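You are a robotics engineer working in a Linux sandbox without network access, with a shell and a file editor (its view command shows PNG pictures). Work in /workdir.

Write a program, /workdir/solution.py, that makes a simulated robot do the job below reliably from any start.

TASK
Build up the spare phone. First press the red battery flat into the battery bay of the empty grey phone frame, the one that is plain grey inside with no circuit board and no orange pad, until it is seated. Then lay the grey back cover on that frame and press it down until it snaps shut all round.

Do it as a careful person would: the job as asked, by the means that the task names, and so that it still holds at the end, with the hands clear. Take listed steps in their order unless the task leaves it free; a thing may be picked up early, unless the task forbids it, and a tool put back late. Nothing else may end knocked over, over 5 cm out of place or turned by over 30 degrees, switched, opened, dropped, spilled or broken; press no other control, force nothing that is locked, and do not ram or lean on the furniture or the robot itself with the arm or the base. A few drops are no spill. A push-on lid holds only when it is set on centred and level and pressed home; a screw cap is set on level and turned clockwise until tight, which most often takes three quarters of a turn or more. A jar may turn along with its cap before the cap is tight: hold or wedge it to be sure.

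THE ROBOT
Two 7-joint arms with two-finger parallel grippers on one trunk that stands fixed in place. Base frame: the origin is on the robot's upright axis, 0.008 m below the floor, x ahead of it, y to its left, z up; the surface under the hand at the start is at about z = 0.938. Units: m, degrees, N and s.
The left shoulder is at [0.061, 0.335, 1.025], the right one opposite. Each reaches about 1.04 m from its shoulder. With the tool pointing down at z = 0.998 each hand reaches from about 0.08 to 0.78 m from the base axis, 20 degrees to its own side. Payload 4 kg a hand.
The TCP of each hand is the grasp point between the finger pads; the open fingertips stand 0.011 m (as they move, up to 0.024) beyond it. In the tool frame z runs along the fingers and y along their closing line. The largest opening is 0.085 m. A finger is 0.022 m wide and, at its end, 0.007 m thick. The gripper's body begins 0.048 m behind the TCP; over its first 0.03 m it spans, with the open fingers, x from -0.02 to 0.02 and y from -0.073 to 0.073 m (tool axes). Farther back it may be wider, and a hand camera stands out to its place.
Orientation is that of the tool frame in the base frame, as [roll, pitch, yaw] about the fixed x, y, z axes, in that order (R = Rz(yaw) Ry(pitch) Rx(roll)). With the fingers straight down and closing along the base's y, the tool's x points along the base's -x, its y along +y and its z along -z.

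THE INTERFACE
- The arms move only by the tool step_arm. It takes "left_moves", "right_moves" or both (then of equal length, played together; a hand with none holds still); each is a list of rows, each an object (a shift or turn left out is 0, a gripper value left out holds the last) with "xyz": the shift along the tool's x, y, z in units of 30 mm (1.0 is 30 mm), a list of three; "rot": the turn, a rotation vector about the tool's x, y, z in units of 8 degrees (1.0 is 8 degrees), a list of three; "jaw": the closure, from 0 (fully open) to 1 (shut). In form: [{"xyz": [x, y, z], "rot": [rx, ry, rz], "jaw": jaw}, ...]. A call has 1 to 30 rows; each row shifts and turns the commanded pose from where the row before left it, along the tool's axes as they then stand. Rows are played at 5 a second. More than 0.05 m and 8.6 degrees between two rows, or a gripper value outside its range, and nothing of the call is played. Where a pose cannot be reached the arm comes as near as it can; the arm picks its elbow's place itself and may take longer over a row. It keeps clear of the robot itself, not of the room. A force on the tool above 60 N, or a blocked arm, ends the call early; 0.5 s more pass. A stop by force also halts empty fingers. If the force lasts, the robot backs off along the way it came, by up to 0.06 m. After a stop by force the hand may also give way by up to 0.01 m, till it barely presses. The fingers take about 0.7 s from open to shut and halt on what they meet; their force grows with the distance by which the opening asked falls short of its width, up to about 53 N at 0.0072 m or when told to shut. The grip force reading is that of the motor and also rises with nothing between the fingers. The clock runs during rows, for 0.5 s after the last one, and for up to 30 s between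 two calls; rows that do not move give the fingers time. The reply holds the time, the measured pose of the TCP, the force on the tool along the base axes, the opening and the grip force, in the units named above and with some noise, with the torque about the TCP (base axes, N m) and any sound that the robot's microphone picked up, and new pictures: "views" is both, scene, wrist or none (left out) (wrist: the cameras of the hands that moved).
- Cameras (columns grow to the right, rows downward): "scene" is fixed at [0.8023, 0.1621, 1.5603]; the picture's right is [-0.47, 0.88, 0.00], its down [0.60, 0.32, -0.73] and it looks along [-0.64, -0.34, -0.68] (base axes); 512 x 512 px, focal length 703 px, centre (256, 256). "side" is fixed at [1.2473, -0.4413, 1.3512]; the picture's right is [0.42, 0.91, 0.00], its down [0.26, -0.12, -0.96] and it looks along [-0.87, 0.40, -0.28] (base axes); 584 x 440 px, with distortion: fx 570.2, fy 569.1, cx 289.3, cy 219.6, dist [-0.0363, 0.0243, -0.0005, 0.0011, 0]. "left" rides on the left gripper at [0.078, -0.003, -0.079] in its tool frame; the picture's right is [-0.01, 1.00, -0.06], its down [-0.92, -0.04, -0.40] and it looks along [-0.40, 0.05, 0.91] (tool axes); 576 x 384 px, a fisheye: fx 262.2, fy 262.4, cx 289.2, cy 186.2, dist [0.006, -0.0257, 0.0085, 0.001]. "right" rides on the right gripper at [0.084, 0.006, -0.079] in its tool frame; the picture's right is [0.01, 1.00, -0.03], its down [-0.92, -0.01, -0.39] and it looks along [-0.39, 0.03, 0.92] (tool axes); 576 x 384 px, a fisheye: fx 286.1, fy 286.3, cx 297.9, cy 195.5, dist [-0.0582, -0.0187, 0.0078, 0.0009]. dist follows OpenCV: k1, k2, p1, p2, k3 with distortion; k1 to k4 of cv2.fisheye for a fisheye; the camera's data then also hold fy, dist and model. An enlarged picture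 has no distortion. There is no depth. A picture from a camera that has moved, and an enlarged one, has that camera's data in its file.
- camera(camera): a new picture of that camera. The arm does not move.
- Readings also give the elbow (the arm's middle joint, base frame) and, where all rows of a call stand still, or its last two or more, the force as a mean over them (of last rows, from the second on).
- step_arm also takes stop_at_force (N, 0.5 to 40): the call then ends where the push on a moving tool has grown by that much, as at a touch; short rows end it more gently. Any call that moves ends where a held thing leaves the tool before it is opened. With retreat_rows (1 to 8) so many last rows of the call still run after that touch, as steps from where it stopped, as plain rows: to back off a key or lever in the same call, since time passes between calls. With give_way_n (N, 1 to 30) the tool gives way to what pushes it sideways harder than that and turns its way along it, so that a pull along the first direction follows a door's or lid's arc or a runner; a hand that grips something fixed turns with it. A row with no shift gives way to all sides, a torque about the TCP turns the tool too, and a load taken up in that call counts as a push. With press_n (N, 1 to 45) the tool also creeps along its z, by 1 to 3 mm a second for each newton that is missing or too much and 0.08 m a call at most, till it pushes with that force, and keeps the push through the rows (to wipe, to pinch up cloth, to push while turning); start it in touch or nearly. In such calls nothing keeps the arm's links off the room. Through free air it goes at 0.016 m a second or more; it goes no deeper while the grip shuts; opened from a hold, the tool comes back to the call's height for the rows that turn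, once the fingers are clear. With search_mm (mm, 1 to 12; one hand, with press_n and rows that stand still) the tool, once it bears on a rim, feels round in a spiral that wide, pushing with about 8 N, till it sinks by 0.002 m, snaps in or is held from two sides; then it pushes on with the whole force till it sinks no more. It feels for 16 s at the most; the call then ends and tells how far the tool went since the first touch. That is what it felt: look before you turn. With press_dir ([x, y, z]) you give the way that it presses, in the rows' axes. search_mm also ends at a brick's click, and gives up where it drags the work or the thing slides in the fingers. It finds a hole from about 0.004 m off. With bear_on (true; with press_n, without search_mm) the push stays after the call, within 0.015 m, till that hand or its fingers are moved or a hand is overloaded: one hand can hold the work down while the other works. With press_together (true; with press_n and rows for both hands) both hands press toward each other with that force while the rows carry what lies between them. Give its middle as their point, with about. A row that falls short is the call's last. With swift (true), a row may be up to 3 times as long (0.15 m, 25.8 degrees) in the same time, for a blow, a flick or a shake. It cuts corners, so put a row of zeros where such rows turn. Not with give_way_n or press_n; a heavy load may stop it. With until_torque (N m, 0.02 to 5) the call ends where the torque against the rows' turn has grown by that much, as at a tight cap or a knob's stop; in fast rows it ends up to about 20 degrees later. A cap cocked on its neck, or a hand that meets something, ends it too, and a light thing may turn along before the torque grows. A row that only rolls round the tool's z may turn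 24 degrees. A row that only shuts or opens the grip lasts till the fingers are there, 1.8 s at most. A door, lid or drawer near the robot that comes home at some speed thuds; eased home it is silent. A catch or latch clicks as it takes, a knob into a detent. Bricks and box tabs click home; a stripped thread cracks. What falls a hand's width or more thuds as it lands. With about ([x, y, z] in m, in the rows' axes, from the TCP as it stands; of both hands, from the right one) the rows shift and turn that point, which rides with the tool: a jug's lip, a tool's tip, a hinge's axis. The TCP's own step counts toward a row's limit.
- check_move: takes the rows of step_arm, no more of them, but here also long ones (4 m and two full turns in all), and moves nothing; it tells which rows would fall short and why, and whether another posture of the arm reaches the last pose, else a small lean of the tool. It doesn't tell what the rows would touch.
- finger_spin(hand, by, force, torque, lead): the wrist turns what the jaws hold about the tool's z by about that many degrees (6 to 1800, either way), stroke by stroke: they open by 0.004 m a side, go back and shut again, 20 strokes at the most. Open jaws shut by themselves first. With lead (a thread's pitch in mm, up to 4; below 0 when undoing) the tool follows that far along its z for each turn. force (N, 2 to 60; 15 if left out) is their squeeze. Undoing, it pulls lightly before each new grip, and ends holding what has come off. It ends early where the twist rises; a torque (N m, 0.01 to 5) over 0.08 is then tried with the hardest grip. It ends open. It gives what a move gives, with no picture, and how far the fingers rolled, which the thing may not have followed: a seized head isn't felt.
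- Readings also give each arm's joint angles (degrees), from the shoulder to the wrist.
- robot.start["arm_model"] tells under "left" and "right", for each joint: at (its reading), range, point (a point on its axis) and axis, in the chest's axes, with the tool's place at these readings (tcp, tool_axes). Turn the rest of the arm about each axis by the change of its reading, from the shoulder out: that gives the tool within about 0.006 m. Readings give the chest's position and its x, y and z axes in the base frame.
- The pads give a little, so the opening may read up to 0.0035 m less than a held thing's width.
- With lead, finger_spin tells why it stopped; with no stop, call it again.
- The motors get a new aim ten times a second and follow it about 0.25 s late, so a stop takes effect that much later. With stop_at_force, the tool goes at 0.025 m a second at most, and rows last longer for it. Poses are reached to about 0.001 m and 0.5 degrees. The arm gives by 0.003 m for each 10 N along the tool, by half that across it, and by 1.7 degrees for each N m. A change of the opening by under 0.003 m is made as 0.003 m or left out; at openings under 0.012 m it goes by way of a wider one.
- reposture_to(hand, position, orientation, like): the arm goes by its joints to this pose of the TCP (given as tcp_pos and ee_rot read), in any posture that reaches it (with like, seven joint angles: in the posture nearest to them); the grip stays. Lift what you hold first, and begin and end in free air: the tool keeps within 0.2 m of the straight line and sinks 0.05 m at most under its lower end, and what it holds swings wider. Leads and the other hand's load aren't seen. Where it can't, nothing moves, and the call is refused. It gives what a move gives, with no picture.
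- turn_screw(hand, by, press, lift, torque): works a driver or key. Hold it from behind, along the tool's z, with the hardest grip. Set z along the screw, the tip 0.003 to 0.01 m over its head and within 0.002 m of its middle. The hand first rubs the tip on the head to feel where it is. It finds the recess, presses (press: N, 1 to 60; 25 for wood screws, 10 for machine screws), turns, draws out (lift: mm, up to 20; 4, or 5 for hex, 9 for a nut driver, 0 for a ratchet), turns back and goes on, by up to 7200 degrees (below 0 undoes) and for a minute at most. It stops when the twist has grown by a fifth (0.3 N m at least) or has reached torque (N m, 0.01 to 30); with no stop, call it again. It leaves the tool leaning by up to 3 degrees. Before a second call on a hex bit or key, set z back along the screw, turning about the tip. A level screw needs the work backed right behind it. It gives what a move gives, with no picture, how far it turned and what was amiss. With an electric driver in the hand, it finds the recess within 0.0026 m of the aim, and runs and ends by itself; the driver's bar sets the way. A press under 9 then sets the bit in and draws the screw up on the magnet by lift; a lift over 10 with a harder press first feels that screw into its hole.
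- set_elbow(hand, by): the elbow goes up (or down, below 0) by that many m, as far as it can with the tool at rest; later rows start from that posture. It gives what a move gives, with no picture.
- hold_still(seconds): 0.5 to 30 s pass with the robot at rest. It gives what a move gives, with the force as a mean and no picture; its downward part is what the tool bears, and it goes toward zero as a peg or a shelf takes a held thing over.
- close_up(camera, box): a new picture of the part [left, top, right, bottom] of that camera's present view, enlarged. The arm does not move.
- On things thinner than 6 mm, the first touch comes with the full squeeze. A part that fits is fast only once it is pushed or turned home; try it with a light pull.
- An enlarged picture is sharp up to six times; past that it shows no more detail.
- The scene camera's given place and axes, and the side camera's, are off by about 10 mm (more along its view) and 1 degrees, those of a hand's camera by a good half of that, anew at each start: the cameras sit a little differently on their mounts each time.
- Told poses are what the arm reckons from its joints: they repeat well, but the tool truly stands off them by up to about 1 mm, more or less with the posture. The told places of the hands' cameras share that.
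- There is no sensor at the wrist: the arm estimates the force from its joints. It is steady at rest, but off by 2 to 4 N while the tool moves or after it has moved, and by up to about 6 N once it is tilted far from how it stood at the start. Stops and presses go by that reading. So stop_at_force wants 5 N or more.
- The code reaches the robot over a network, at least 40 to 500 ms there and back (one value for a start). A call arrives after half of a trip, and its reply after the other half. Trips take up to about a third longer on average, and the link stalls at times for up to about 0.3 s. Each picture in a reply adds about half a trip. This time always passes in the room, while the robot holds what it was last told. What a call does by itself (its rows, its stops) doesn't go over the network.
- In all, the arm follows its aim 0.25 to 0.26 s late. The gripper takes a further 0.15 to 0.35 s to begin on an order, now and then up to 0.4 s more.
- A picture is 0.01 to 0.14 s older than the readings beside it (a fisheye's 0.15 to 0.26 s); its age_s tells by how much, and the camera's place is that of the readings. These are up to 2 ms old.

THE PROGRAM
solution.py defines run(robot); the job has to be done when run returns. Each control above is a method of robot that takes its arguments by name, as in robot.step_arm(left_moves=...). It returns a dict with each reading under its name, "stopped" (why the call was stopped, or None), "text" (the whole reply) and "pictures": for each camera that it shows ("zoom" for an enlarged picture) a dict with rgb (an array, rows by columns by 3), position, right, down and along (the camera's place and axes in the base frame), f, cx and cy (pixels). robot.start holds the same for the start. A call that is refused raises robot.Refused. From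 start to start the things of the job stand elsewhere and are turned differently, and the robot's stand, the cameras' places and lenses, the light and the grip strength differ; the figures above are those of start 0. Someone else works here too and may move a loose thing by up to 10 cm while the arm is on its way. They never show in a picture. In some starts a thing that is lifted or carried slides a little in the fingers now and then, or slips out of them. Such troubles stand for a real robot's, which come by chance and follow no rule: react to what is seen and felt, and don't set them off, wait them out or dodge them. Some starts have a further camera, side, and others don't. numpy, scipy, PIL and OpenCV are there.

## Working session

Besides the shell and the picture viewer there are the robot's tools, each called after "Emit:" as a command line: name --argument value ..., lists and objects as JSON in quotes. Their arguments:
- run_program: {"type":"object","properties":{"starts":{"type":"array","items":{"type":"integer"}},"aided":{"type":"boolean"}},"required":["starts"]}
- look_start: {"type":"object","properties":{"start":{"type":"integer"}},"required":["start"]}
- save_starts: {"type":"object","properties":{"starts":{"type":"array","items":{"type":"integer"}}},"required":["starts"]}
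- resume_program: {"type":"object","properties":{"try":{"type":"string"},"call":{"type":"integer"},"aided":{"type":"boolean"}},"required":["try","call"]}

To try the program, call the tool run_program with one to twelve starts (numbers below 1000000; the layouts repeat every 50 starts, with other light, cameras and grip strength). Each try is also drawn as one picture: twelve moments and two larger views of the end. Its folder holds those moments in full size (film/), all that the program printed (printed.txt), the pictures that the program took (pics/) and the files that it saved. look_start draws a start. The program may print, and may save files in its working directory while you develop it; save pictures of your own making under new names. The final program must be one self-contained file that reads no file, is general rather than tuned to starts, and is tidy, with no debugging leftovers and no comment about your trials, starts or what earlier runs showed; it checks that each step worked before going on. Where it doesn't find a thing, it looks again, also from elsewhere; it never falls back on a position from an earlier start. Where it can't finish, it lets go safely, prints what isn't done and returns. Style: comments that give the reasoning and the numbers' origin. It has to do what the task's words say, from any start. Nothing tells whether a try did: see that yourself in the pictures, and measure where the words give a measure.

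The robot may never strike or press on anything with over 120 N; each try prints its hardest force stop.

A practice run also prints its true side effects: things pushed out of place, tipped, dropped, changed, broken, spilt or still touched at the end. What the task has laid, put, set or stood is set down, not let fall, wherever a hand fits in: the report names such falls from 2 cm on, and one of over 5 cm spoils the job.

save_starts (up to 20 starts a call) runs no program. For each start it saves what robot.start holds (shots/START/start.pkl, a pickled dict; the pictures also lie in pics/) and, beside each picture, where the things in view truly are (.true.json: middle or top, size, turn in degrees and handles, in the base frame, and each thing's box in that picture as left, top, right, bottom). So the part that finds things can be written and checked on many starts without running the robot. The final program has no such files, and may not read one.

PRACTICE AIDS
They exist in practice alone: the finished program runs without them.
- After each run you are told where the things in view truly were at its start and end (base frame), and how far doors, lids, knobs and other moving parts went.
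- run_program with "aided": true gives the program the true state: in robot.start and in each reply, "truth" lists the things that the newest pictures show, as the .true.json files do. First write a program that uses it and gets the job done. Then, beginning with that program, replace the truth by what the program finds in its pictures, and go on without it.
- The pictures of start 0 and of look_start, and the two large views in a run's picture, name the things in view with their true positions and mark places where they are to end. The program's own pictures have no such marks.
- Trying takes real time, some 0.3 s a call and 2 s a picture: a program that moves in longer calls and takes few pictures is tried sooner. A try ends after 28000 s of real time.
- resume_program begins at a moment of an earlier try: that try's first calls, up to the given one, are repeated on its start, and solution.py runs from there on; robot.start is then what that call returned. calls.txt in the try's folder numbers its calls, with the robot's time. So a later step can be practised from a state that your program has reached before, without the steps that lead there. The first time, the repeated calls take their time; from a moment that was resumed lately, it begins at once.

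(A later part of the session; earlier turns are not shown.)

```bash
cd /workdir && cat build.sh && wc -l src/*.py && cat src/a_vision.py
```

```text
cd /workdir; cat src/a_vision.py src/b_hand.py src/c_job.py $@ > solution.py; python3 -m py_compile solution.py
  613 src/a_vision.py
  237 src/b_hand.py
  599 src/c_job.py
   20 src/e_drop.py
   20 src/e_drop2.py
   20 src/e_drop3.py
   28 src/e_misc.py
   23 src/e_search.py
   21 src/e_slip.py
   17 src/e_tol.py
   42 src/x_collect.py
  103 src/x_debug.py
 1743 total
"""Builds up the spare phone: seats the red battery in the empty grey frame, then snaps the cover on.

The cover goes over the frame only within about 0.6 mm, while a hand's camera is told only to some
6 mm and the table's height to 10 mm or more. So the program works in this order:

1. Both hands' cameras look the table over; each part is known by its size and its own marks.
2. The working hand calibrates its camera on the frame and finds the table's height by touch.
3. It picks the part up, measures part and frame from one stand, and lowers the part into its seat.
4. It checks by sight and touch that the part lies in the seat, presses until it hears the snap,
   and feels that the part is down at its middle and at both ends.

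A step that fails its check raises Trouble; the job then looks again and goes on from what it finds.
Poses are 4 x 4 matrices in the base frame; lengths are in m, angles in degrees, forces in N.
"""

from collections import namedtuple
from functools import partial
from itertools import combinations

import cv2
import numpy as np
from scipy import ndimage
from scipy.optimize import least_squares
from scipy.spatial.transform import Rotation

MM = 0.001


# ------------------------------------------------------------------------------------------ The parts

# A part's origin is the middle of its underside; x runs across it and y towards its top end.
# All figures here are measured dimensions of the parts. corner is the corners' radius; profile holds
# the bends of the side wall that can form the silhouette, as (inset, height).
Part = namedtuple("Part", "name width length height corner profile", defaults=(0.0, 0.0, ()))
FRAME = Part("frame", 71.5 * MM, 154 * MM, 5.6 * MM, 9 * MM)
COVER = Part("cover", 75.5 * MM, 158 * MM, 6.8 * MM, 11 * MM,
             ((0.4 * MM, 0), (0.4 * MM, 4.8 * MM), (2.6 * MM, 6.8 * MM)))
BATTERY = Part("battery", 61 * MM, 82 * MM, 3.6 * MM, 3 * MM, ((0, 1.5 * MM), (0.17 * MM, 3.1 * MM)))
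BAY = Part("bay", 65 * MM, 86 * MM)

# The middle of the lettering on the cover, and the ten brass screw rings on the frame's rim.
LOGO = np.array([0, -45.3 * MM, COVER.height])
RING_PITCH = 29.5 * MM
RINGS = np.array([[x * MM, i * RING_PITCH - 58 * MM, FRAME.height] for x in (-34, 34) for i in range(5)])


# ---------------------------------------------------------------------------------------------- Poses

inverse = np.linalg.inv


def pose_of(position, rotation):
    pose = np.eye(4)
    pose[:3, :3], pose[:3, 3] = rotation, position
    return pose


def shift(x=0.0, y=0.0, z=0.0):
    return pose_of([x, y, z], np.eye(3))


def turn(degrees):
    return pose_of([0, 0, 0], Rotation.from_euler("z", degrees, degrees=True).as_matrix())


def twist(six):
    """The pose given by a shift (m) and a rotation vector (rad)."""
    return pose_of(six[:3], Rotation.from_rotvec(six[3:]).as_matrix())


def lying(x, y, z, yaw):
    return shift(x, y, z) @ turn(yaw)


def yaw_of(pose):
    return float(np.degrees(np.arctan2(pose[1, 0], pose[0, 0])))


def wrap(degrees):
    return (degrees + 180.0) % 360.0 - 180.0


def distance(pose, other):
    """How far apart two poses are, seen from above."""
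    return float(np.linalg.norm(pose[:2, 3] - other[:2, 3]))


def apply(pose, points):
    return np.asarray(points) @ pose[:3, :3].T + pose[:3, 3]


def grid(pose, half_x, half_y, step):
    """Points of a rectangle in the pose's xy plane; columns run along its x, rows along its y."""
    nx, ny = int(round(half_x / step)), int(round(half_y / step))
    y, x = np.mgrid[-ny:ny + 1, -nx:nx + 1] * step
    return apply(pose, np.stack([x, y, np.zeros_like(x)], axis=-1))


def footprint(part, pose, margin, step):
    """Points all over the part's footprint, widened by the margin."""
    return grid(pose, part.width / 2 + margin, part.length / 2 + margin, step)


def covers(part, pose, points, margin):
    """Which points lie within the part's footprint, widened by the margin."""
    x, y, _ = np.moveaxis(np.abs(apply(inverse(pose), points)), -1, 0)
    return (x < part.width / 2 + margin) & (y < part.length / 2 + margin)


def corner_gap(part, pose, other):
    """How far, seen from above, the part's corners lie apart in two poses, at the most."""
    corners = [[x * part.width / 2, y * part.length / 2, 0] for x in (-1, 1) for y in (-1, 1)]
    return float(np.abs(apply(inverse(other) @ pose, corners) - corners)[:, :2].max())


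def tip_reach(opening):
    """How far the fingertips stand beyond the TCP: they swing on an arc, from 24 mm shut to 11 mm open."""
    return float(np.interp(opening / MM, [0, 34.4, 61.2, 68.4, 76.4, 80.4, 85.2],
                           [23.8, 22.7, 18.2, 16.4, 13.8, 12.4, 10.5])) * MM


# ------------------------------------------------------------------------------------------- Pictures

def camera_pose(picture):
    axes = np.stack([picture["right"], picture["down"], picture["along"]], axis=1)
    return pose_of(picture["position"], Rotation.from_matrix(axes).as_matrix())


def to_pixels(lens, points):
    """Pixels of points given in the camera's own axes; enlarged pictures have no distortion."""
    x, y, z = np.moveaxis(points, -1, 0)
    if lens.get("model") == "fisheye":
        radius = np.maximum(np.hypot(x, y), 1e-9)
        angle = np.arctan2(radius, z)
        scale = angle * np.polyval([*lens["dist"][::-1], 1.0], angle ** 2) / radius
    else:
        scale = 1.0 / np.maximum(z, 1e-3)
    return np.stack([lens["cx"] + lens["f"] * scale * x,
                     lens["cy"] + lens.get("fy", lens["f"]) * scale * y], axis=-1)


# Added to the divisor of a colour ratio, so that the grain in dark places doesn't pass for colour.
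DARK = 0.15


class View:
    """One picture of a hand's camera, with where the camera and the tool stood."""

    def __init__(self, picture, hand):
        self.lens, self.hand, self.opening, self.load = picture, hand, hand.opening, hand.load
        self.holds = hand.load and hand.load.part
        self.told = camera_pose(picture)
        self.tool = self.told @ inverse(hand.camera_in_tool)
        # The pale table makes up the brighter pixels, short of glints. Scaling it to (1, 1, 1) takes
        # out the light and the colour cast, so all colour limits below are shares of the table's.
        rgb = picture["rgb"].astype(np.float32)
        grey = rgb.mean(axis=2)
        low, high = np.percentile(grey, [70, 90])
        self.rgb = rgb / np.maximum(np.median(rgb[(grey >= low) & (grey <= high)], axis=0), 1.0)

    @property
    def camera(self):
        """The camera's told pose, put right by the calibration."""
        return self.told @ self.hand.mount

    def pixel_size(self, point):
        return float(np.linalg.norm(point - self.camera[:3, 3])) / self.lens["f"]

    def contrast(self, part):
        """An image that steps up from the part to what lies round it."""
        if part is BATTERY:  # By its redness it stands out from the dark frame as from the table.
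            return (self.rgb[..., 2] - self.rgb[..., 0]) / (self.rgb.sum(axis=2) + 2 * DARK)
        return np.minimum(self.rgb.mean(axis=2), 1.15)  # Glints are cut off just above the table.

    def sample(self, image, points):
        pixels = to_pixels(self.lens, apply(inverse(self.camera), points)).astype(np.float32)
        return cv2.remap(image, pixels, None, cv2.INTER_LINEAR, borderMode=cv2.BORDER_REPLICATE)

    def shows(self, points):
        """Which points lie in the picture, within 60 degrees of its axis, and not behind the hand."""
        seen = apply(inverse(self.camera), points)
        pixels = to_pixels(self.lens, seen)
        inside = ((pixels > 2) & (pixels < np.array(self.rgb.shape[1::-1]) - 3)).all(axis=-1)
        inside &= seen[..., 2] > 0.5 * np.linalg.norm(seen, axis=-1)

        # A finger is taken as a wedge, 22 mm wide, that thickens outward from 12 mm at its tip up to
        # the gripper's body, 62 mm higher. Each sight ray is tested in nine slices of that width.
        eye = (inverse(self.tool) @ self.camera)[:3, 3]
        rays = apply(inverse(self.tool), points) - eye
        ahead = np.minimum(rays[..., 0], -1e-6)
        margin = 2 * MM if self.hand.calibrated else 7 * MM
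        for face in np.linspace(-1, 1, 9) * (11 * MM + margin):
            along = (face - eye[0]) / ahead
            out = np.abs(eye[1] + along * rays[..., 1]) - self.opening / 2
            up = tip_reach(self.opening) - eye[2] - along * rays[..., 2]
            finger = (up > -margin) & (out > -margin) & (out < 12 * MM + 0.7 * up + margin)
            inside &= ~((along < 1.02) & (finger | (up > 62 * MM)))

        if self.load:  # A held part hides what lies lower than itself.
            to_load = inverse(self.tool @ self.load.in_tool)
            eye, ends = (to_load @ self.camera)[:3, 3], apply(to_load, points)
            along = (eye[2] - self.load.part.height) / (eye[2] - ends[..., 2:])
            behind = covers(self.load.part, np.eye(4), eye + along * (ends - eye), 2 * MM)
            inside &= ~(behind & (ends[..., 2] < -5 * MM))
        return inside

    def patch(self, pose, half_x, half_y, step):
        """The colours of a rectangle in the pose's plane, and where they could be seen."""
        points = grid(pose, half_x, half_y, step)
        blur = max(0.4 * step / self.pixel_size(pose[:3, 3]), 0.8)
        return self.sample(cv2.GaussianBlur(self.rgb, (0, 0), blur), points), self.shows(points)


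# ----------------------------------------------------------------------------- Finding a part roughly

# A step in contrast that counts as a full edge. The parts' own steps are twice that and more, which
# leaves room for blur and shade.
FULL_EDGE = 0.16


def find_outlines(view, part, around, radius, turns, step, count):
    """Places of the part's outline within radius of a pose, as (support, pose), best first."""
    # The picture is laid flat at the height of the part's edge. There the part is a rectangle of
    # known size, whose support is the share of its four sides that show an outward step.
    half = radius + np.hypot(part.width, part.length) / 2 + 4 * step
    points = grid(around @ shift(z=0.7 * part.height), half, half, step)
    blur = max(0.4 * step / view.pixel_size(around[:3, 3]), 0.3)
    image = view.sample(cv2.GaussianBlur(view.contrast(part), (0, 0), blur), points)
    shown = cv2.erode(view.shows(points).astype(np.float32), np.ones((3, 3)))
    size = image.shape[0]
    middle = size // 2
    span = int(radius / step)
    halves = np.array([part.width, part.length]) / 2 / step
    scores = []
    for angle in turns:
        warp = cv2.getRotationMatrix2D((middle, middle), float(angle), 1.0)
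        turned = cv2.warpAffine(image, warp, (size, size), borderMode=cv2.BORDER_REPLICATE)
        known = cv2.warpAffine(shown, warp, (size, size))
        total = 0.0
        for axis in (0, 1):
            rise = np.roll(turned, -1, 1 - axis) - np.roll(turned, 1, 1 - axis)
            straight = 2 * int(halves[1 - axis] - part.corner / step) + 1
            for sign in (-1, 1):
                # A hidden stretch counts a quarter: less than an edge, more than the lack of one.
                support = known * np.clip(sign * rise / FULL_EDGE, 0, 1) + (1 - known) * 0.25
                side = cv2.blur(support, (1, straight) if axis == 0 else (straight, 1))
                centre = middle + sign * halves[axis] * np.eye(2)[axis]
                total = total + cv2.getRectSubPix(side, (2 * span + 1,) * 2, tuple(centre)) / 4
        back = cv2.getRotationMatrix2D((span, span), -float(angle), 1.0)
        scores.append(cv2.warpAffine(total, back, total.shape))
    scores = ndimage.gaussian_filter(np.array(scores), 0.5, mode="nearest")
    best, which = scores.max(axis=0), scores.argmax(axis=0)
    found = []
    for _ in range(count):
        row, column = np.unravel_index(best.argmax(), best.shape)
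        place = lying((column - span) * step, (row - span) * step, 0, turns[which[row, column]])
        found.append((float(best[row, column]), around @ place))
        cv2.circle(best, (int(column), int(row)), int(0.6 * part.width / step), 0.0, -1)
    return found


def rough_places(view, part, around, radius, turns, step, height_doubt, count=1):
    """Poses where over a third of the part's outline shows, best first, the height being unsure."""
    # From one height to the next the part's apparent length changes by 2.5 steps of the grid.
    spacing = 2.5 * step * (view.camera[2, 3] - around[2, 3]) / part.length
    levels = int(height_doubt / spacing)
    found = [place for level in range(-levels, levels + 1) for place in
             find_outlines(view, part, around @ shift(z=level * spacing), radius, turns, step, count)]
    return [pose for support, pose in sorted(found, key=lambda place: -place[0]) if support > 0.35]


# --------------------------------------------------------------------------- Measuring a part closely

# Bits of edge on a part (points and tangents, in its axes), the sight rays on which they were seen
# (camera's axes), their sides (0, 1 long; 2, 3 short; 4 logo), and how many there should have been.
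Edges = namedtuple("Edges", "points tangents rays sides weights expected")
Fit = namedtuple("Fit", "pose support edges view")


def outline(part):
    """Points every 3 mm along the four straight sides, their outward normals and their sides."""
    points, normals, sides = [], [], []
    halves = (part.width / 2, part.length / 2)
    for side, (axis, sign) in enumerate([(0, -1), (0, 1), (1, -1), (1, 1)]):
        straight = halves[1 - axis] - part.corner - 1 * MM
        for along in np.linspace(-straight, straight, int(2 * straight / (3 * MM)) + 1):
            normals.append(sign * np.eye(3)[axis])
            points.append(normals[-1] * halves[axis] + along * np.eye(3)[1 - axis])
            sides.append(side)
    return np.array(points), np.array(normals), np.array(sides)


def find_edges(view, part, pose, reach):
    """Sight rays to the part's silhouette, looked for within reach of where pose puts it."""
    # The silhouette is the bend of the wall whose sight ray slants farthest outward. The wall's foot
    # is taken only where the camera stands well outside it.
    feet, normals, sides = outline(part)
    tangents = np.cross([0, 0, 1.0], normals)
    eye = (inverse(pose) @ view.camera)[:3, 3]
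    levels = np.array([feet - inset * normals + [0, 0, z] for inset, z in part.profile])
    slants = ((levels - eye) * normals).sum(axis=2) / (eye[2] - levels[..., 2])
    slants[0, slants[0] > -0.2] = -1
    points = levels[slants.argmax(axis=0), np.arange(len(feet))]
< truncated lines 318-353 >
... and shows as a peak of the Hessian's determinant at a scale of 6 steps, or 0.9 mm.
    step, size, border = 0.15 * MM, 6.0, 20
    yellow = view.rgb[..., 1] - view.rgb[..., 2]
    shown = RINGS[view.shows(apply(pose, RINGS))]
    found = []
    for ring in shown:
        around = grid(pose @ shift(*ring), *[reach + border * step] * 2, step)
        patch, inner = view.sample(yellow, around), np.s_[border:-border, border:-border]
        xx, yy, xy = (size ** 2 * ndimage.gaussian_filter(patch, size, order, mode="nearest")[inner]
                      for order in ((0, 2), (2, 0), (1, 1)))
        spot, around = (xx * yy - xy ** 2) * (xx < 0), around[inner]
        peak = np.unravel_index(spot.argmax(), spot.shape)
        above_grain = spot[peak] > 0.006 ** 2
        if above_grain and 0 < min(peak) and max(peak) < len(spot) - 1:
            near = np.linalg.norm(around - around[peak], axis=2) < 1 * MM
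            cap = np.maximum(spot - 0.7 * spot[peak], 0) * near
            found += [(ring, np.tensordot(cap, around) / cap.sum())] * 2
    points, hits = np.reshape(found, (-1, 2, 3)).swapaxes(0, 1)
    return Edges(points, np.tile(np.eye(3)[:2], (len(points) // 2, 1)), apply(inverse(view.camera), hits),
                 (points[:, 0] > 0).astype(int), np.ones(len(points)), 2 * len(shown))


def find_logo(view, pose, reach=8 * MM):
    """How clearly (1 is clear) the cover's logo shows within reach of where it belongs, and its middle."""
    # The logo is one line of thin, pale strokes, about 21 by 4 mm. In quarter millimetres: each third
    # of it (29 by 15) must hold more such strokes than the lines above and below (22 away).
    points = grid(pose @ shift(*LOGO), reach + 12 * MM, reach + 7 * MM, 0.25 * MM)
    grey = cv2.GaussianBlur(view.sample(view.rgb.mean(axis=2), points), (0, 0), 0.7)
    strokes = cv2.morphologyEx(grey, cv2.MORPH_TOPHAT, np.ones((1, 9))) * view.shows(points)
    line = cv2.blur(strokes, (29, 15))
    alone = line - np.maximum(np.roll(line, 22, axis=0), np.roll(line, -22, axis=0))
    whole = np.min([np.roll(alone, third, axis=1) for third in (-27, 0, 27)], axis=0)[28:-28, 44:-44]
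    row, column = np.add(np.unravel_index(whole.argmax(), whole.shape), (28, 44))
    box = np.s_[row - 14:row + 15, max(column - 60, 0):column + 61]
    rows, columns = np.nonzero(strokes[box] >= min(1.5 * whole.max(), strokes[box].max()))
    middle = points[box][int(np.median(rows)), int(np.percentile(columns, [2, 98]).mean())]
    return float(whole.max()) / 0.025, middle


def find_marks(view, part, pose, reach):
    """All that the part is measured by: the frame's rings, else the outline, and the cover's logo."""
    if part is FRAME:
        return find_rings(view, pose, reach + MM)
    edges = find_edges(view, part, pose, reach)
    clarity, middle = find_logo(view, pose) if part is COVER else (0, None)
    if clarity < 1:
        return edges
    # Where the cover overlaps the frame, the logo tells whose edges are whose. It has the say of a
    # short side (20 points), but is found five times less sharply.
    logo = ([LOGO] * 20, np.tile(np.eye(3)[:2], (10, 1)), [apply(inverse(view.camera), middle)] * 20,
            [4] * 20, [0.2] * 20)
    return Edges(*map(np.concatenate, zip(edges, logo)), edges.expected + 20)


def misses(edges, part_in_camera):
    """By how much (m) each sight ray passes the edge that it belongs to, times its weight."""
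    square = np.cross(edges.rays, edges.tangents @ part_in_camera[:3, :3].T)
    square /= np.linalg.norm(square, axis=1, keepdims=True)
    return (apply(part_in_camera, edges.points) * square).sum(axis=1) * edges.weights


def softened(residuals):
    """Residuals whose squares sum to the Cauchy loss, so that stray edges count for little."""
    return np.sign(residuals) * np.sqrt(np.log1p(residuals ** 2))


def fit_part(view, part, guess, doubt, reach):
    """The part's pose, fitted to marks that are looked for ever closer to it.

    doubt tells how far the guess may be off, in mm along and degrees about its axes. The support is
    the share of the marks that lie within 0.3 mm, about a pixel, or half that if they don't pin the pose.
    """
    doubt = np.append(np.multiply(doubt[:3], MM), np.radians(doubt[3:]))
    seen, change = inverse(view.camera) @ guess, np.zeros(6)

    def residuals(x, edges, scale):
        worth = np.sqrt(30 / len(edges.points))  # Neighbours err alike, so all count as 30 together.
        return np.append(worth * softened(misses(edges, seen @ twist(x * doubt)) / scale), x)

    for within in (reach, max(reach / 2, 1.2 * MM), 0.8 * MM):
        edges = find_marks(view, part, guess @ twist(change * doubt), within)
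        if len(edges.points) < 8:
            return Fit(guess, 0.0, edges, view)
        change = least_squares(residuals, change, args=(edges, within / 5), method="lm", max_nfev=300).x
    good = np.abs(misses(edges, seen @ twist(change * doubt))) < 0.3 * MM
    per_side = np.bincount(edges.sides[good], minlength=4)
    if part is FRAME:
        pinned = good.sum() >= 9
    else:
        pinned = per_side[:2].max() >= 8 and per_side[2:].max() >= 6 and (per_side >= 4).sum() >= 3
    misplaced_logo = np.sum(edges.sides[~good] == 4)
    support = (good.sum() - 1.5 * misplaced_logo) / max(edges.expected, 1)
    return Fit(guess @ twist(change * doubt), support if pinned else support / 2, edges, view)


def solve_mount(fits, table):
    """The camera's true place on its bracket, from fits of one part that lies still on the table.

    The bracket's error turns with the wrist and the part doesn't, which tells the two apart. Gives
    the correction, the part's pose and the median miss in the view that agrees least.
    """
    doubt = np.array([10 * MM] * 3 + [np.radians(1.0)] * 3)  # The stated error of the cameras.
    first = fits[0].pose

    def state(x):
        return twist(x[:6] * doubt), lying(*first[:2, 3] + x[6:8] * 10 * MM, table, yaw_of(first) + x[8])

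    def all_misses(x):
        mount, pose = state(x)
        return [misses(fit.edges, inverse(fit.view.told @ mount) @ pose) for fit in fits]

    def residuals(x, scale):
        return np.append(softened(np.concatenate(all_misses(x)) / scale), x[:6])

    best = np.zeros(9)
    for scale in (5 * MM, 0.25 * MM):
        best = least_squares(residuals, best, args=(scale,), method="lm").x
    return *state(best), max(np.median(np.abs(miss)) for miss in all_misses(best))


# ------------------------------------------------------------------- Telling the parts from their like

def top_end_sign(view, part, pose):
    """How clearly (1 is clear) the part shows the marks that it has if its top end is the pose's +y."""
    if part is BATTERY:  # A yellow strip runs along the end with the contacts.
        rgb, shown = view.patch(pose @ shift(0, 38 * MM, part.height), 25 * MM, 1 * MM, 1 * MM)
        yellow = (rgb[..., 1] - rgb[..., 2]) / (rgb[..., 1] + DARK)
        return float((yellow * shown).sum() / (shown.sum() + 10)) / 0.1
    if part is COVER:
        clarity, middle = find_logo(view, pose)
        return clarity * (np.linalg.norm(middle - apply(pose, LOGO)) < 3.5 * MM)
    steps = []
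    for y in (24.5 * MM, -63 * MM):  # The bay's end walls are steps in brightness across the frame.
        rgb, shown = view.patch(pose @ shift(0, y, 4.5 * MM), 26 * MM, 4 * MM, 0.5 * MM)
        grey = np.log(rgb.mean(axis=2) + 0.1)[:, shown.all(axis=0)]
        under_battery = np.mean(rgb[..., 0] > 1.25 * rgb[..., 2]) >= 0.55
        if grey.shape[1] > 30 and not under_battery:
            steps.append(np.abs(np.median(grey[2:] - grey[:-2], axis=1)).max())
    return float(np.mean(steps or 0)) / 0.1


# The frame's limit is half of what an orange pad takes up, and far less than a circuit board. The
# cover's and the battery's leave room for glints and print.
MOST_FOREIGN = {FRAME: 0.025, COVER: 0.2, BATTERY: 0.4}


def foreign_share(view, part, pose):
    """The share of the part's face that shows colours or print which the part doesn't have."""
    rgb, shown = view.patch(pose @ shift(z=4 * MM), part.width / 2 - 6 * MM, part.length / 2 - 7 * MM, MM)
    red, green, blue = np.moveaxis(rgb + DARK, -1, 0)
    is_red = (red - 2 * green + blue > 0.1 * red) & (red > blue)
    # In hue, 0.28 lies midway between the battery's red and the pad's orange.
    is_orange = green - blue > np.maximum(0.15 * green, 0.28 * (red - blue))
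    # The grey of frame and cover is bluish, the cover's more so; boards are about twice as coloured.
    is_board = (green - red > 0.14 * green) | (blue - red > (0.3 if part is COVER else 0.21) * blue)
    if part is BATTERY:
        foreign = ~is_red
    elif part is COVER:
        foreign = is_board | is_orange | (red - green > 0.25 * red)
    else:
        # Glare can bleach a board and an old battery, but not their thin, pale strokes of print nor the
        # yellow strip. In the spare frame there are such only on the red battery, so within 9 mm of red.
        is_print = cv2.morphologyEx(np.log(green), cv2.MORPH_TOPHAT, np.ones((3, 3))) > 0.12
        foreign = is_board | (is_orange | is_print) & (ndimage.uniform_filter(1.0 * is_red, 19) < 0.1)
    return float((foreign & shown).sum() + 1) / (shown.sum() + 1)


def is_unmistakable(view, part, pose):
    """Whether the picture shows the very spot that tells the part from its closest likeness."""
    if part is FRAME:  # A pad would lie in its middle.
        return view.shows(grid(pose, 15 * MM, 25 * MM, 5 * MM)).mean() > 0.7
    if part is COVER:
        # Through its camera hole one sees plain table, where a closed phone has lenses. Grain and shade
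        # vary the brightness by some 5 per cent, the lenses' rims by some 20.
        rgb, shown = view.patch(pose @ shift(-25 * MM, 53.5 * MM, part.height), 3.5 * MM, 9 * MM, 0.5 * MM)
        grey = np.log(rgb.mean(axis=2) + 0.1)
        return shown.all() and np.std(grey - cv2.GaussianBlur(grey, (0, 0), 3)) < 0.12
    return True


# How far from the guess a part is still found in a close picture.
CLOSE_RANGE = 18 * MM


def recognise(view, part, guess, doubt):
    """The part's fit near the guess, with its top end the right way round; None if it isn't there."""
    if view is None:
        return None
    fits = [fit_part(view, part, guess, doubt, 2.5 * MM)]
    if fits[0].support < 0.92:
        roughs = rough_places(view, part, guess, CLOSE_RANGE, np.arange(-9, 10, 1.5), 1.5 * MM,
                              2 * doubt[2] * MM)
        fits += [fit_part(view, part, rough, doubt, reach * MM) for rough in roughs[:4] for reach in (2.5, 5)]
    best = max(fits, key=lambda fit: fit.support)
    if part is FRAME and 0.4 < best.support < 0.85:  # The rings repeat, so it may be off by whole rings.
        fits += [fit_part(view, part, best.pose @ shift(y=rings * RING_PITCH), doubt, 2.5 * MM)
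                 for rings in (-2, -1, 1, 2)]
    for fit in sorted(fits, key=lambda fit: -fit.support)[:3]:
        if fit.support < 0.55:  # Two sides of anything oblong would give a half.
            break
        signs = [top_end_sign(view, part, fit.pose @ turn(angle)) for angle in (0, 180)]
        if max(signs) < max(1.0, 1.5 * min(signs)):
            continue
        if signs[1] > signs[0]:
            fit = fit_part(view, part, fit.pose @ turn(180), doubt, 2.5 * MM)
        if foreign_share(view, part, fit.pose) < MOST_FOREIGN[part]:
            return fit
    return None


def recognise_by_logo(view, guess, doubt):
    """A rougher fit of the cover, for when most of its outline is lost against the dark frame and floor."""
    if view is None:
        return None
    at_logo = shift(*find_logo(view, guess, 30 * MM)[1]) @ turn(yaw_of(guess))
    fit = max((fit_part(view, COVER, at_logo @ turn(angle) @ shift(*-LOGO), doubt, 2.5 * MM)
               for angle in range(-10, 11, 2)), key=lambda fit: fit.support)
    # The logo and one short side make up a third of the marks, which is halved for not pinning the pose.
    is_cover = (fit.support > 0.16 and top_end_sign(view, COVER, fit.pose) > 1
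                and foreign_share(view, COVER, fit.pose) < MOST_FOREIGN[COVER])
    return fit if is_cover else None


# ------------------------------------------------------------------------------------------ The table

def clutter(view, pose, half_x, half_y, step):
    """Where a rectangle on the table isn't pale, grey and smooth as the table is, and where it was seen."""
    rgb, shown = view.patch(pose, half_x, half_y, step)
    grey, brightest = rgb.mean(axis=2), rgb.max(axis=2)
    coloured = (brightest - rgb.min(axis=2)) / (brightest + DARK) > 0.12
    detailed = np.abs(grey - cv2.GaussianBlur(grey, (0, 0), 1.5)) > 0.035
    return shown & ((grey < 0.4) | coloured | detailed), shown


class TableMap:
    """What is bare table and where other things stand; the job's own parts count where they now lie."""

    STEP = 4 * MM

    def __init__(self, views, places, height):
        # The map spans all that the hands reach. Each camera is trusted for its own half.
        area = (lying(0.55, 0, height, 0), 0.36, 0.52, self.STEP)
        points = grid(*area)
        cluttered, shown = np.any([clutter(view, *area) & (points[..., 1] * view.hand.side > -0.06)
                                   for view in views], axis=0)
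        bare = shown & ~cluttered
        for part, place in places.items():
            cluttered &= ~covers(part, place, points, 20 * MM)

        # The table's top is the hull of the largest bare region. Lines under three cells wide, such as
        # the edges of shadows, are no things.
        regions, _ = ndimage.label(bare)
        rows, columns = np.nonzero(regions == 1 + np.bincount(regions[bare] - 1, minlength=1).argmax())
        top = np.zeros(bare.shape, np.uint8)
        if len(rows):
            cv2.fillConvexPoly(top, cv2.convexHull(np.stack([columns, rows], axis=1)), 1)
        cluttered &= top > 0
        cores = ndimage.binary_erosion(cluttered, np.ones((3, 3)))
        solid = ndimage.binary_fill_holes(ndimage.binary_propagation(cores, np.ones((3, 3)), cluttered))
        self.bare, self.things = top * (shown & ~solid), points[solid]
        self.corner, self.places = points[0, 0], places

    def bare_share(self, part, pose, margin):
        """How much of the part's footprint, with a margin round it, would lie on bare table."""
        points = footprint(part, pose, margin, 3 * MM)
        columns, rows, _ = np.moveaxis((points - self.corner) / self.STEP, -1, 0)
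        bare = ndimage.map_coordinates(self.bare, [rows, columns], order=0) > 0
        for other, place in self.places.items():
            if other is not part:
                bare &= ~covers(other, place, points, 0.0)
        return bare.mean()

    def things_under(self, part, poses, margin):
        """Whether the part would pass over other things, by a square centimetre or more."""
        return any(covers(part, pose, self.things, margin).sum() > 5 for pose in poses)
```

```bash
cd /workdir && sed -n 300,345p src/a_vision.py; cat src/b_hand.py
```

```text
    levels = np.array([feet - inset * normals + [0, 0, z] for inset, z in part.profile])
    slants = ((levels - eye) * normals).sum(axis=2) / (eye[2] - levels[..., 2])
    slants[0, slants[0] > -0.2] = -1
    points = levels[slants.argmax(axis=0), np.arange(len(feet))]

    # Profiles across the edge in thirds of a pixel, each a mean over 4 mm of edge against the grain.
    step = view.pixel_size(pose[:3, 3]) / 3
    offsets = np.arange(-int(reach / step) - 6, int(reach / step) + 7) * step
    across = points[:, None] + offsets[:, None] * normals[:, None]
    image = view.contrast(part)
    profiles = np.mean([view.sample(image, apply(pose, across + along * tangents[:, None]))
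                        for along in np.linspace(-2, 2, 11) * MM], axis=0)
    rise = strength = 10 * ndimage.gaussian_filter1d(profiles, 2.5, axis=1, order=1, mode="nearest")
    shown = view.shows(apply(pose, points))
    expected, weights = shown.copy(), np.ones(len(points))
    if part is COVER:
        # The dark cover has a shadow round its foot. So steps count relative to the brightness, and
        # the far edges, which hide that shadow, count most. Over something dark it shows no edge.
        strength = rise * 0.7 / (profiles + 0.1)
        weights[slants.max(axis=0) < 0.25] = 0.5 if view.holds is part else 0.15
        expected &= view.sample(image, apply(pose, points + 4 * MM * normals)[None])[0] > 0.55
    keep, hits = [], []
    for i in np.flatnonzero(expected):
        before, here, after, clear = rise[i, 5:-7], rise[i, 6:-6], rise[i, 7:-5], strength[i, 6:-6]
        peaks = np.flatnonzero((here > before) & (here >= after)
                               & (clear > max(0.4 * FULL_EDGE, 0.5 * clear.max())))
        if len(peaks):
            j = peaks[-1]  # The outermost clear step; those inside it are glints on the bevel.
            fine = 0.5 * (before[j] - after[j]) / (before[j] - 2 * here[j] + after[j])
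            keep.append(i)
            hits.append(points[i] + (offsets[6 + j] + fine * step) * normals[i])
    rays = apply(inverse(view.camera) @ pose, np.reshape(hits, (-1, 3)))
    return Edges(points[keep], tangents[keep], rays, sides[keep], weights[keep],
                 (expected.sum() + shown.sum()) / 2)


def find_rings(view, pose, reach):
    """Sight rays to the frame's brass rings; each counts as two edges that cross at its middle."""
    # Unlike the frame's outline, the rings are free of shadows. Each is a yellow spot, some 2 mm
    # across, and shows as a peak of the Hessian's determinant at a scale of 6 steps, or 0.9 mm.
    step, size, border = 0.15 * MM, 6.0, 20
    yellow = view.rgb[..., 1] - view.rgb[..., 2]
    shown = RINGS[view.shows(apply(pose, RINGS))]
    found = []
    for ring in shown:
        around = grid(pose @ shift(*ring), *[reach + border * step] * 2, step)


# --------------------------------------------------------------------------------- What can go wrong

class Trouble(Exception):
    """A step did not come out as planned; the job looks again and takes it up from there."""


class Blocked(Trouble):
    """The part would not go down into its seat; something beside the frame may hold a finger up."""


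class Jammed(Trouble):
    """The part lies in its seat but won't snap home, so it has to be laid anew."""


class Displaced(Trouble):
    """The part is not in the fingers but lies somewhere close to the hand."""


class Slipped(Displaced):
    """The part has slipped out of the fingers, which is bad luck and no sign of a wrong plan."""


# ------------------------------------------------------------------------------------------ The hands

# From the robot's description: the widest opening, the rows' units, and the most rows in a call.
WIDE_OPEN = 85.2 * MM
ROW_SHIFT, ROW_TURN, MOST_ROWS = 30 * MM, 8.0, 30
# The arm follows 0.25 s late; two still rows let it arrive.
SETTLE = [{}, {}]
# Well above the 4 N by which the force reading can be off in motion.
TOUCH_FORCE = 7.0
# Arm and fingers together give about twice the 0.3 mm a newton that is stated for the arm alone.
STIFFNESS = 1.6 / MM
# The stated reach with the tool pointing down, as a distance from the shoulder seen from above.
REACH = 0.675
# The table's stated height. It only tells where to begin looking; the true one is seen and felt.
TABLE = 0.938

# A held part, its pose in the tool's axes, and where it was picked up.
Load = namedtuple("Load", "part in_tool origin")


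def down(x, y, z, yaw):
    """The tool's pose with the fingers straight down and the camera on the side towards yaw."""
    return lying(x, y, z, yaw) @ np.diag([1.0, -1.0, -1.0, 1.0])


def over(place, facing, height, opening):
    """The tool's pose with the fingertips so high above a place; facing +-90, they close across it."""
    return shift(z=height) @ place @ down(0, 0, tip_reach(opening), facing)


class Hand:
    """One arm with its gripper and camera. Each arm errs in its own way, so each feels the table itself."""

    def __init__(self, robot, name):
        self.robot, self.name = robot, name
        self.side = 1 if name == "left" else -1
        self.shoulder = np.array([0.061, 0.335 * self.side])
        self.read(robot.start)
        self.lens = robot.start["pictures"].get(name) or robot.camera(camera=name)["pictures"][name]
        self.camera_in_tool, self.camera_readings = inverse(self.pose) @ camera_pose(self.lens), []
        self.mount, self.table, self.calibrated = np.eye(4), TABLE, False
        self.load, self.snapped = None, False

    def read(self, reply):
        rotation = Rotation.from_euler("xyz", reply[f"{self.name}_ee_rot"], degrees=True)
        self.pose = pose_of(reply[f"{self.name}_tcp_pos"], rotation.as_matrix())
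        self.opening = reply[f"{self.name}_gripper_width"]
        self.joints = reply[f"{self.name}_joint angles"]
        self.force = reply[f"{self.name}_ft_force"]
        self.resting = False

    def play(self, rows, **options):
        """Plays the rows, listening for a snap and minding the load; tells why they stopped, or None."""
        for first in range(0, len(rows), MOST_ROWS):
            reply = self.robot.step_arm(**{f"{self.name}_moves": rows[first:first + MOST_ROWS]}, **options)
            self.read(reply)
            self.snapped |= any(line.startswith("heard") and ("snap" in line or "click" in line)
                                for line in reply["text"].splitlines())
            if self.load and ("left the tool" in str(reply["stopped"]) or not self.grips(self.load.part)):
                raise Slipped(f"the {self.load.part.name} slipped out of the fingers")
            if reply["stopped"]:
                return reply["stopped"]
        return None

    def grips(self, part):
        """Whether the part holds the fingers apart; without it they close by over 3 mm more."""
        return abs(self.opening - part.width) < 1.8 * MM

    @property
    def tip_height(self):
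        return self.pose[2, 3] - tip_reach(self.opening) - self.table

    def level(self, place, height=0.0):
        """The place laid level, so high above the table."""
        return lying(*place[:2, 3], self.table + height, yaw_of(place))

    def bearing(self, pose):
        """The direction of a pose from the shoulder, seen from above."""
        x, y = pose[:2, 3] - self.shoulder
        return float(np.degrees(np.arctan2(y, x)))

    def winding(self, pose):
        """How far the wrist is wound at a pose; at 0 the camera is on the side away from the shoulder."""
        return wrap(yaw_of(pose) - self.bearing(pose))

    def stretch(self, pose):
        """How far from the shoulder the wrist stands, 0.3 m up along the upright axis of a tool or part."""
        return float(np.linalg.norm(pose[:2, 3] + 0.3 * pose[2, 2] * pose[:2, 2] - self.shoulder))

    def within_reach(self, pose, reach=REACH - 0.02):
        """The pose, drawn in towards the shoulder if it lies too far out."""
        excess = max(1 - reach / self.stretch(pose), 0.0)
        return shift(*excess * (self.shoulder - pose[:2, 3])) @ pose

    def way_to(self, target, step=ROW_SHIFT):
        """Poses, a row apart, on the straight line from here to the target."""
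        # The wrist goes the long way round rather than past half a turn, which keeps it off its stop.
        # Small corrections may go 15 degrees farther.
        start, wrist = self.pose, -self.side * self.joints[6]
        swing = wrap(yaw_of(target) - yaw_of(start))
        winding = wrist + wrap(self.winding(start) - wrist)
        winding += swing - self.bearing(target) + self.bearing(start)
        if abs(winding) > (195 if abs(swing) < 15 else 180):
            swing -= 360 * np.sign(winding)
        travel = target[:3, 3] - start[:3, 3]
        lean = Rotation.from_matrix((turn(swing) @ start)[:3, :3].T @ target[:3, :3]).as_rotvec()
        degrees = abs(swing) + np.degrees(np.linalg.norm(lean))
        count = int(max(np.linalg.norm(travel) / step, degrees / ROW_TURN)) + 1
        return [pose_of(start[:3, 3] + share * travel,
                        (turn(share * swing) @ start @ twist([0, 0, 0, *(share * lean)]))[:3, :3])
                for share in np.linspace(0, 1, count + 1)]

    def rows_to(self, target, step=ROW_SHIFT):
        way, rows = self.way_to(target, step), []
        for before, after in zip(way, way[1:]):
            change = inverse(before) @ after
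            spin = np.degrees(Rotation.from_matrix(change[:3, :3]).as_rotvec())
            rows.append({"xyz": (change[:3, 3] / ROW_SHIFT).tolist(), "rot": (spin / ROW_TURN).tolist()})
        return rows

    def move(self, target, opening=None, step=ROW_SHIFT):
        """Goes to the target, and makes up for it if it ends farther off than the arm's usual 1 mm."""
        for _ in range(3):
            rows = self.rows_to(target, step)
            if opening is not None:
                rows[0]["jaw"] = 1 - opening / WIDE_OPEN
            stopped = self.play(rows + SETTLE)
            miss = np.linalg.norm(target[:3, 3] - self.pose[:3, 3])
            if "left the tool" in str(stopped):  # A part that was let go has come off a pad.
                stopped = None
            elif stopped or miss < 1.5 * MM:
                break
        if stopped or miss > 5 * MM:
            raise Trouble(f"the {self.name} hand did not get there ({stopped or 'out of reach'})")

    def rise(self, height):
        self.move(shift(z=height) @ self.pose, step=10 * MM)

    def set_opening(self, opening):
        """Sets the opening, and gives the gripper the 0.75 s that it may take to begin."""
        self.play([{"jaw": 1 - opening / WIDE_OPEN}] * 3 + SETTLE)

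    def touch(self):
        """Goes straight down until it meets something, and tells the fingertips' height there."""
        # It aims far enough under the table to be sure of the force. At 1.3 mm a row, the stop's
        # delay adds only some 3 N.
        depth = self.tip_height + (10 * MM if self.calibrated else 30 * MM)
        rows = self.rows_to(shift(z=-depth) @ self.pose, 1.3 * MM)
        stopped = self.play(rows, stop_at_force=TOUCH_FORCE)
        if "force" not in str(stopped):
            raise Trouble(f"the {self.name} hand met nothing on its way down ({stopped})")
        return self.tip_height

    def push(self, force):
        """Pushes straight down from a touch for two seconds, and lifts off again."""
        self.play([{}] * 10, press_n=force)
        sag = max(self.force[2], 0.0) / STIFFNESS
        self.play(self.rows_to(shift(z=sag + 4 * MM) @ self.pose, 10 * MM))

    def stand_by(self, x, y):
        """Goes high over (x, y), with y counted to its own side, and straightens the elbow up."""
        # At this height the fingers are clear of all that stands on the table. With the camera on the
        # robot's side, they don't hide the table's near half either.
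        if self.tip_height < 30 * MM:
            self.rise(40 * MM)
        bearing = self.bearing(shift(x, y * self.side))
        target = down(x, y * self.side, TABLE + 0.265, bearing - 150 * self.side)
        # An elbow that has wandered aside costs reach. The way by joints may sink by 0.05 m, so it
        # begins 0.15 m up.
        if self.joints[1] < 0 or abs(self.joints[2]) > 40:
            if self.tip_height < 0.14:
                self.move(shift(z=0.15 - self.tip_height) @ self.within_reach(self.pose, 0.55))
            try:
                self.read(self.robot.reposture_to(
                    hand=self.name, position=target[:3, 3].tolist(), orientation=[180, 0, yaw_of(target)],
                    like=[-self.side * bearing, 20, 0, 52, 0, 108, 150]))
            except self.robot.Refused as refusal:
                print(f"The {self.name} arm keeps its posture: {refusal}")
        self.move(target, WIDE_OPEN)

    def come_to_rest(self):
        """A picture is up to 0.26 s older than the pose told with it, so the hand stands still first."""
        if not self.resting:
            self.play(SETTLE)
            self.resting = True

    def view(self, picture):
        # Told poses are rounded; the mean over all pictures gives the camera's place on the tool finely.
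        self.camera_readings.append(inverse(self.pose) @ camera_pose(picture))
        self.camera_in_tool = np.mean(self.camera_readings, axis=0)
        return View(picture, self)

    def look(self):
        self.come_to_rest()
        return self.view(self.robot.camera(camera=self.name)["pictures"][self.name])

    def zoom(self, part, pose, margin):
        """An enlarged picture of where the part should lie, or None if that is out of view."""
        self.come_to_rest()
        points = np.reshape([footprint(part, pose @ shift(z=z), margin, 2 * MM)
                             for z in (0, FRAME.height + part.height)], (-1, 3))
        seen = apply(inverse(self.pose @ self.camera_in_tool @ self.mount), points)
        # The enlarged picture is a straightened one that takes in the box's corners, so each side of
        # the box is set where the fisheye shows that side's farthest corner.
        slopes = np.clip(seen[:, :2] / np.maximum(seen[:, 2:], MM), -1.5, 1.5)
        far_x, far_y = np.abs(slopes).max(axis=0)
        sides = [np.diag(to_pixels(self.lens, np.array([[x, far_y, 1], [far_x, y, 1]])))
                 for x, y in (slopes.min(axis=0), slopes.max(axis=0))]
        low, high = np.clip(sides, 0, self.lens["rgb"].shape[1::-1])
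        if min(high - low) < 16:
            return None
        reply = self.robot.close_up(camera=self.name, box=[int(v) for v in (*low, *high)])
        return self.view(reply["pictures"]["zoom"])
```

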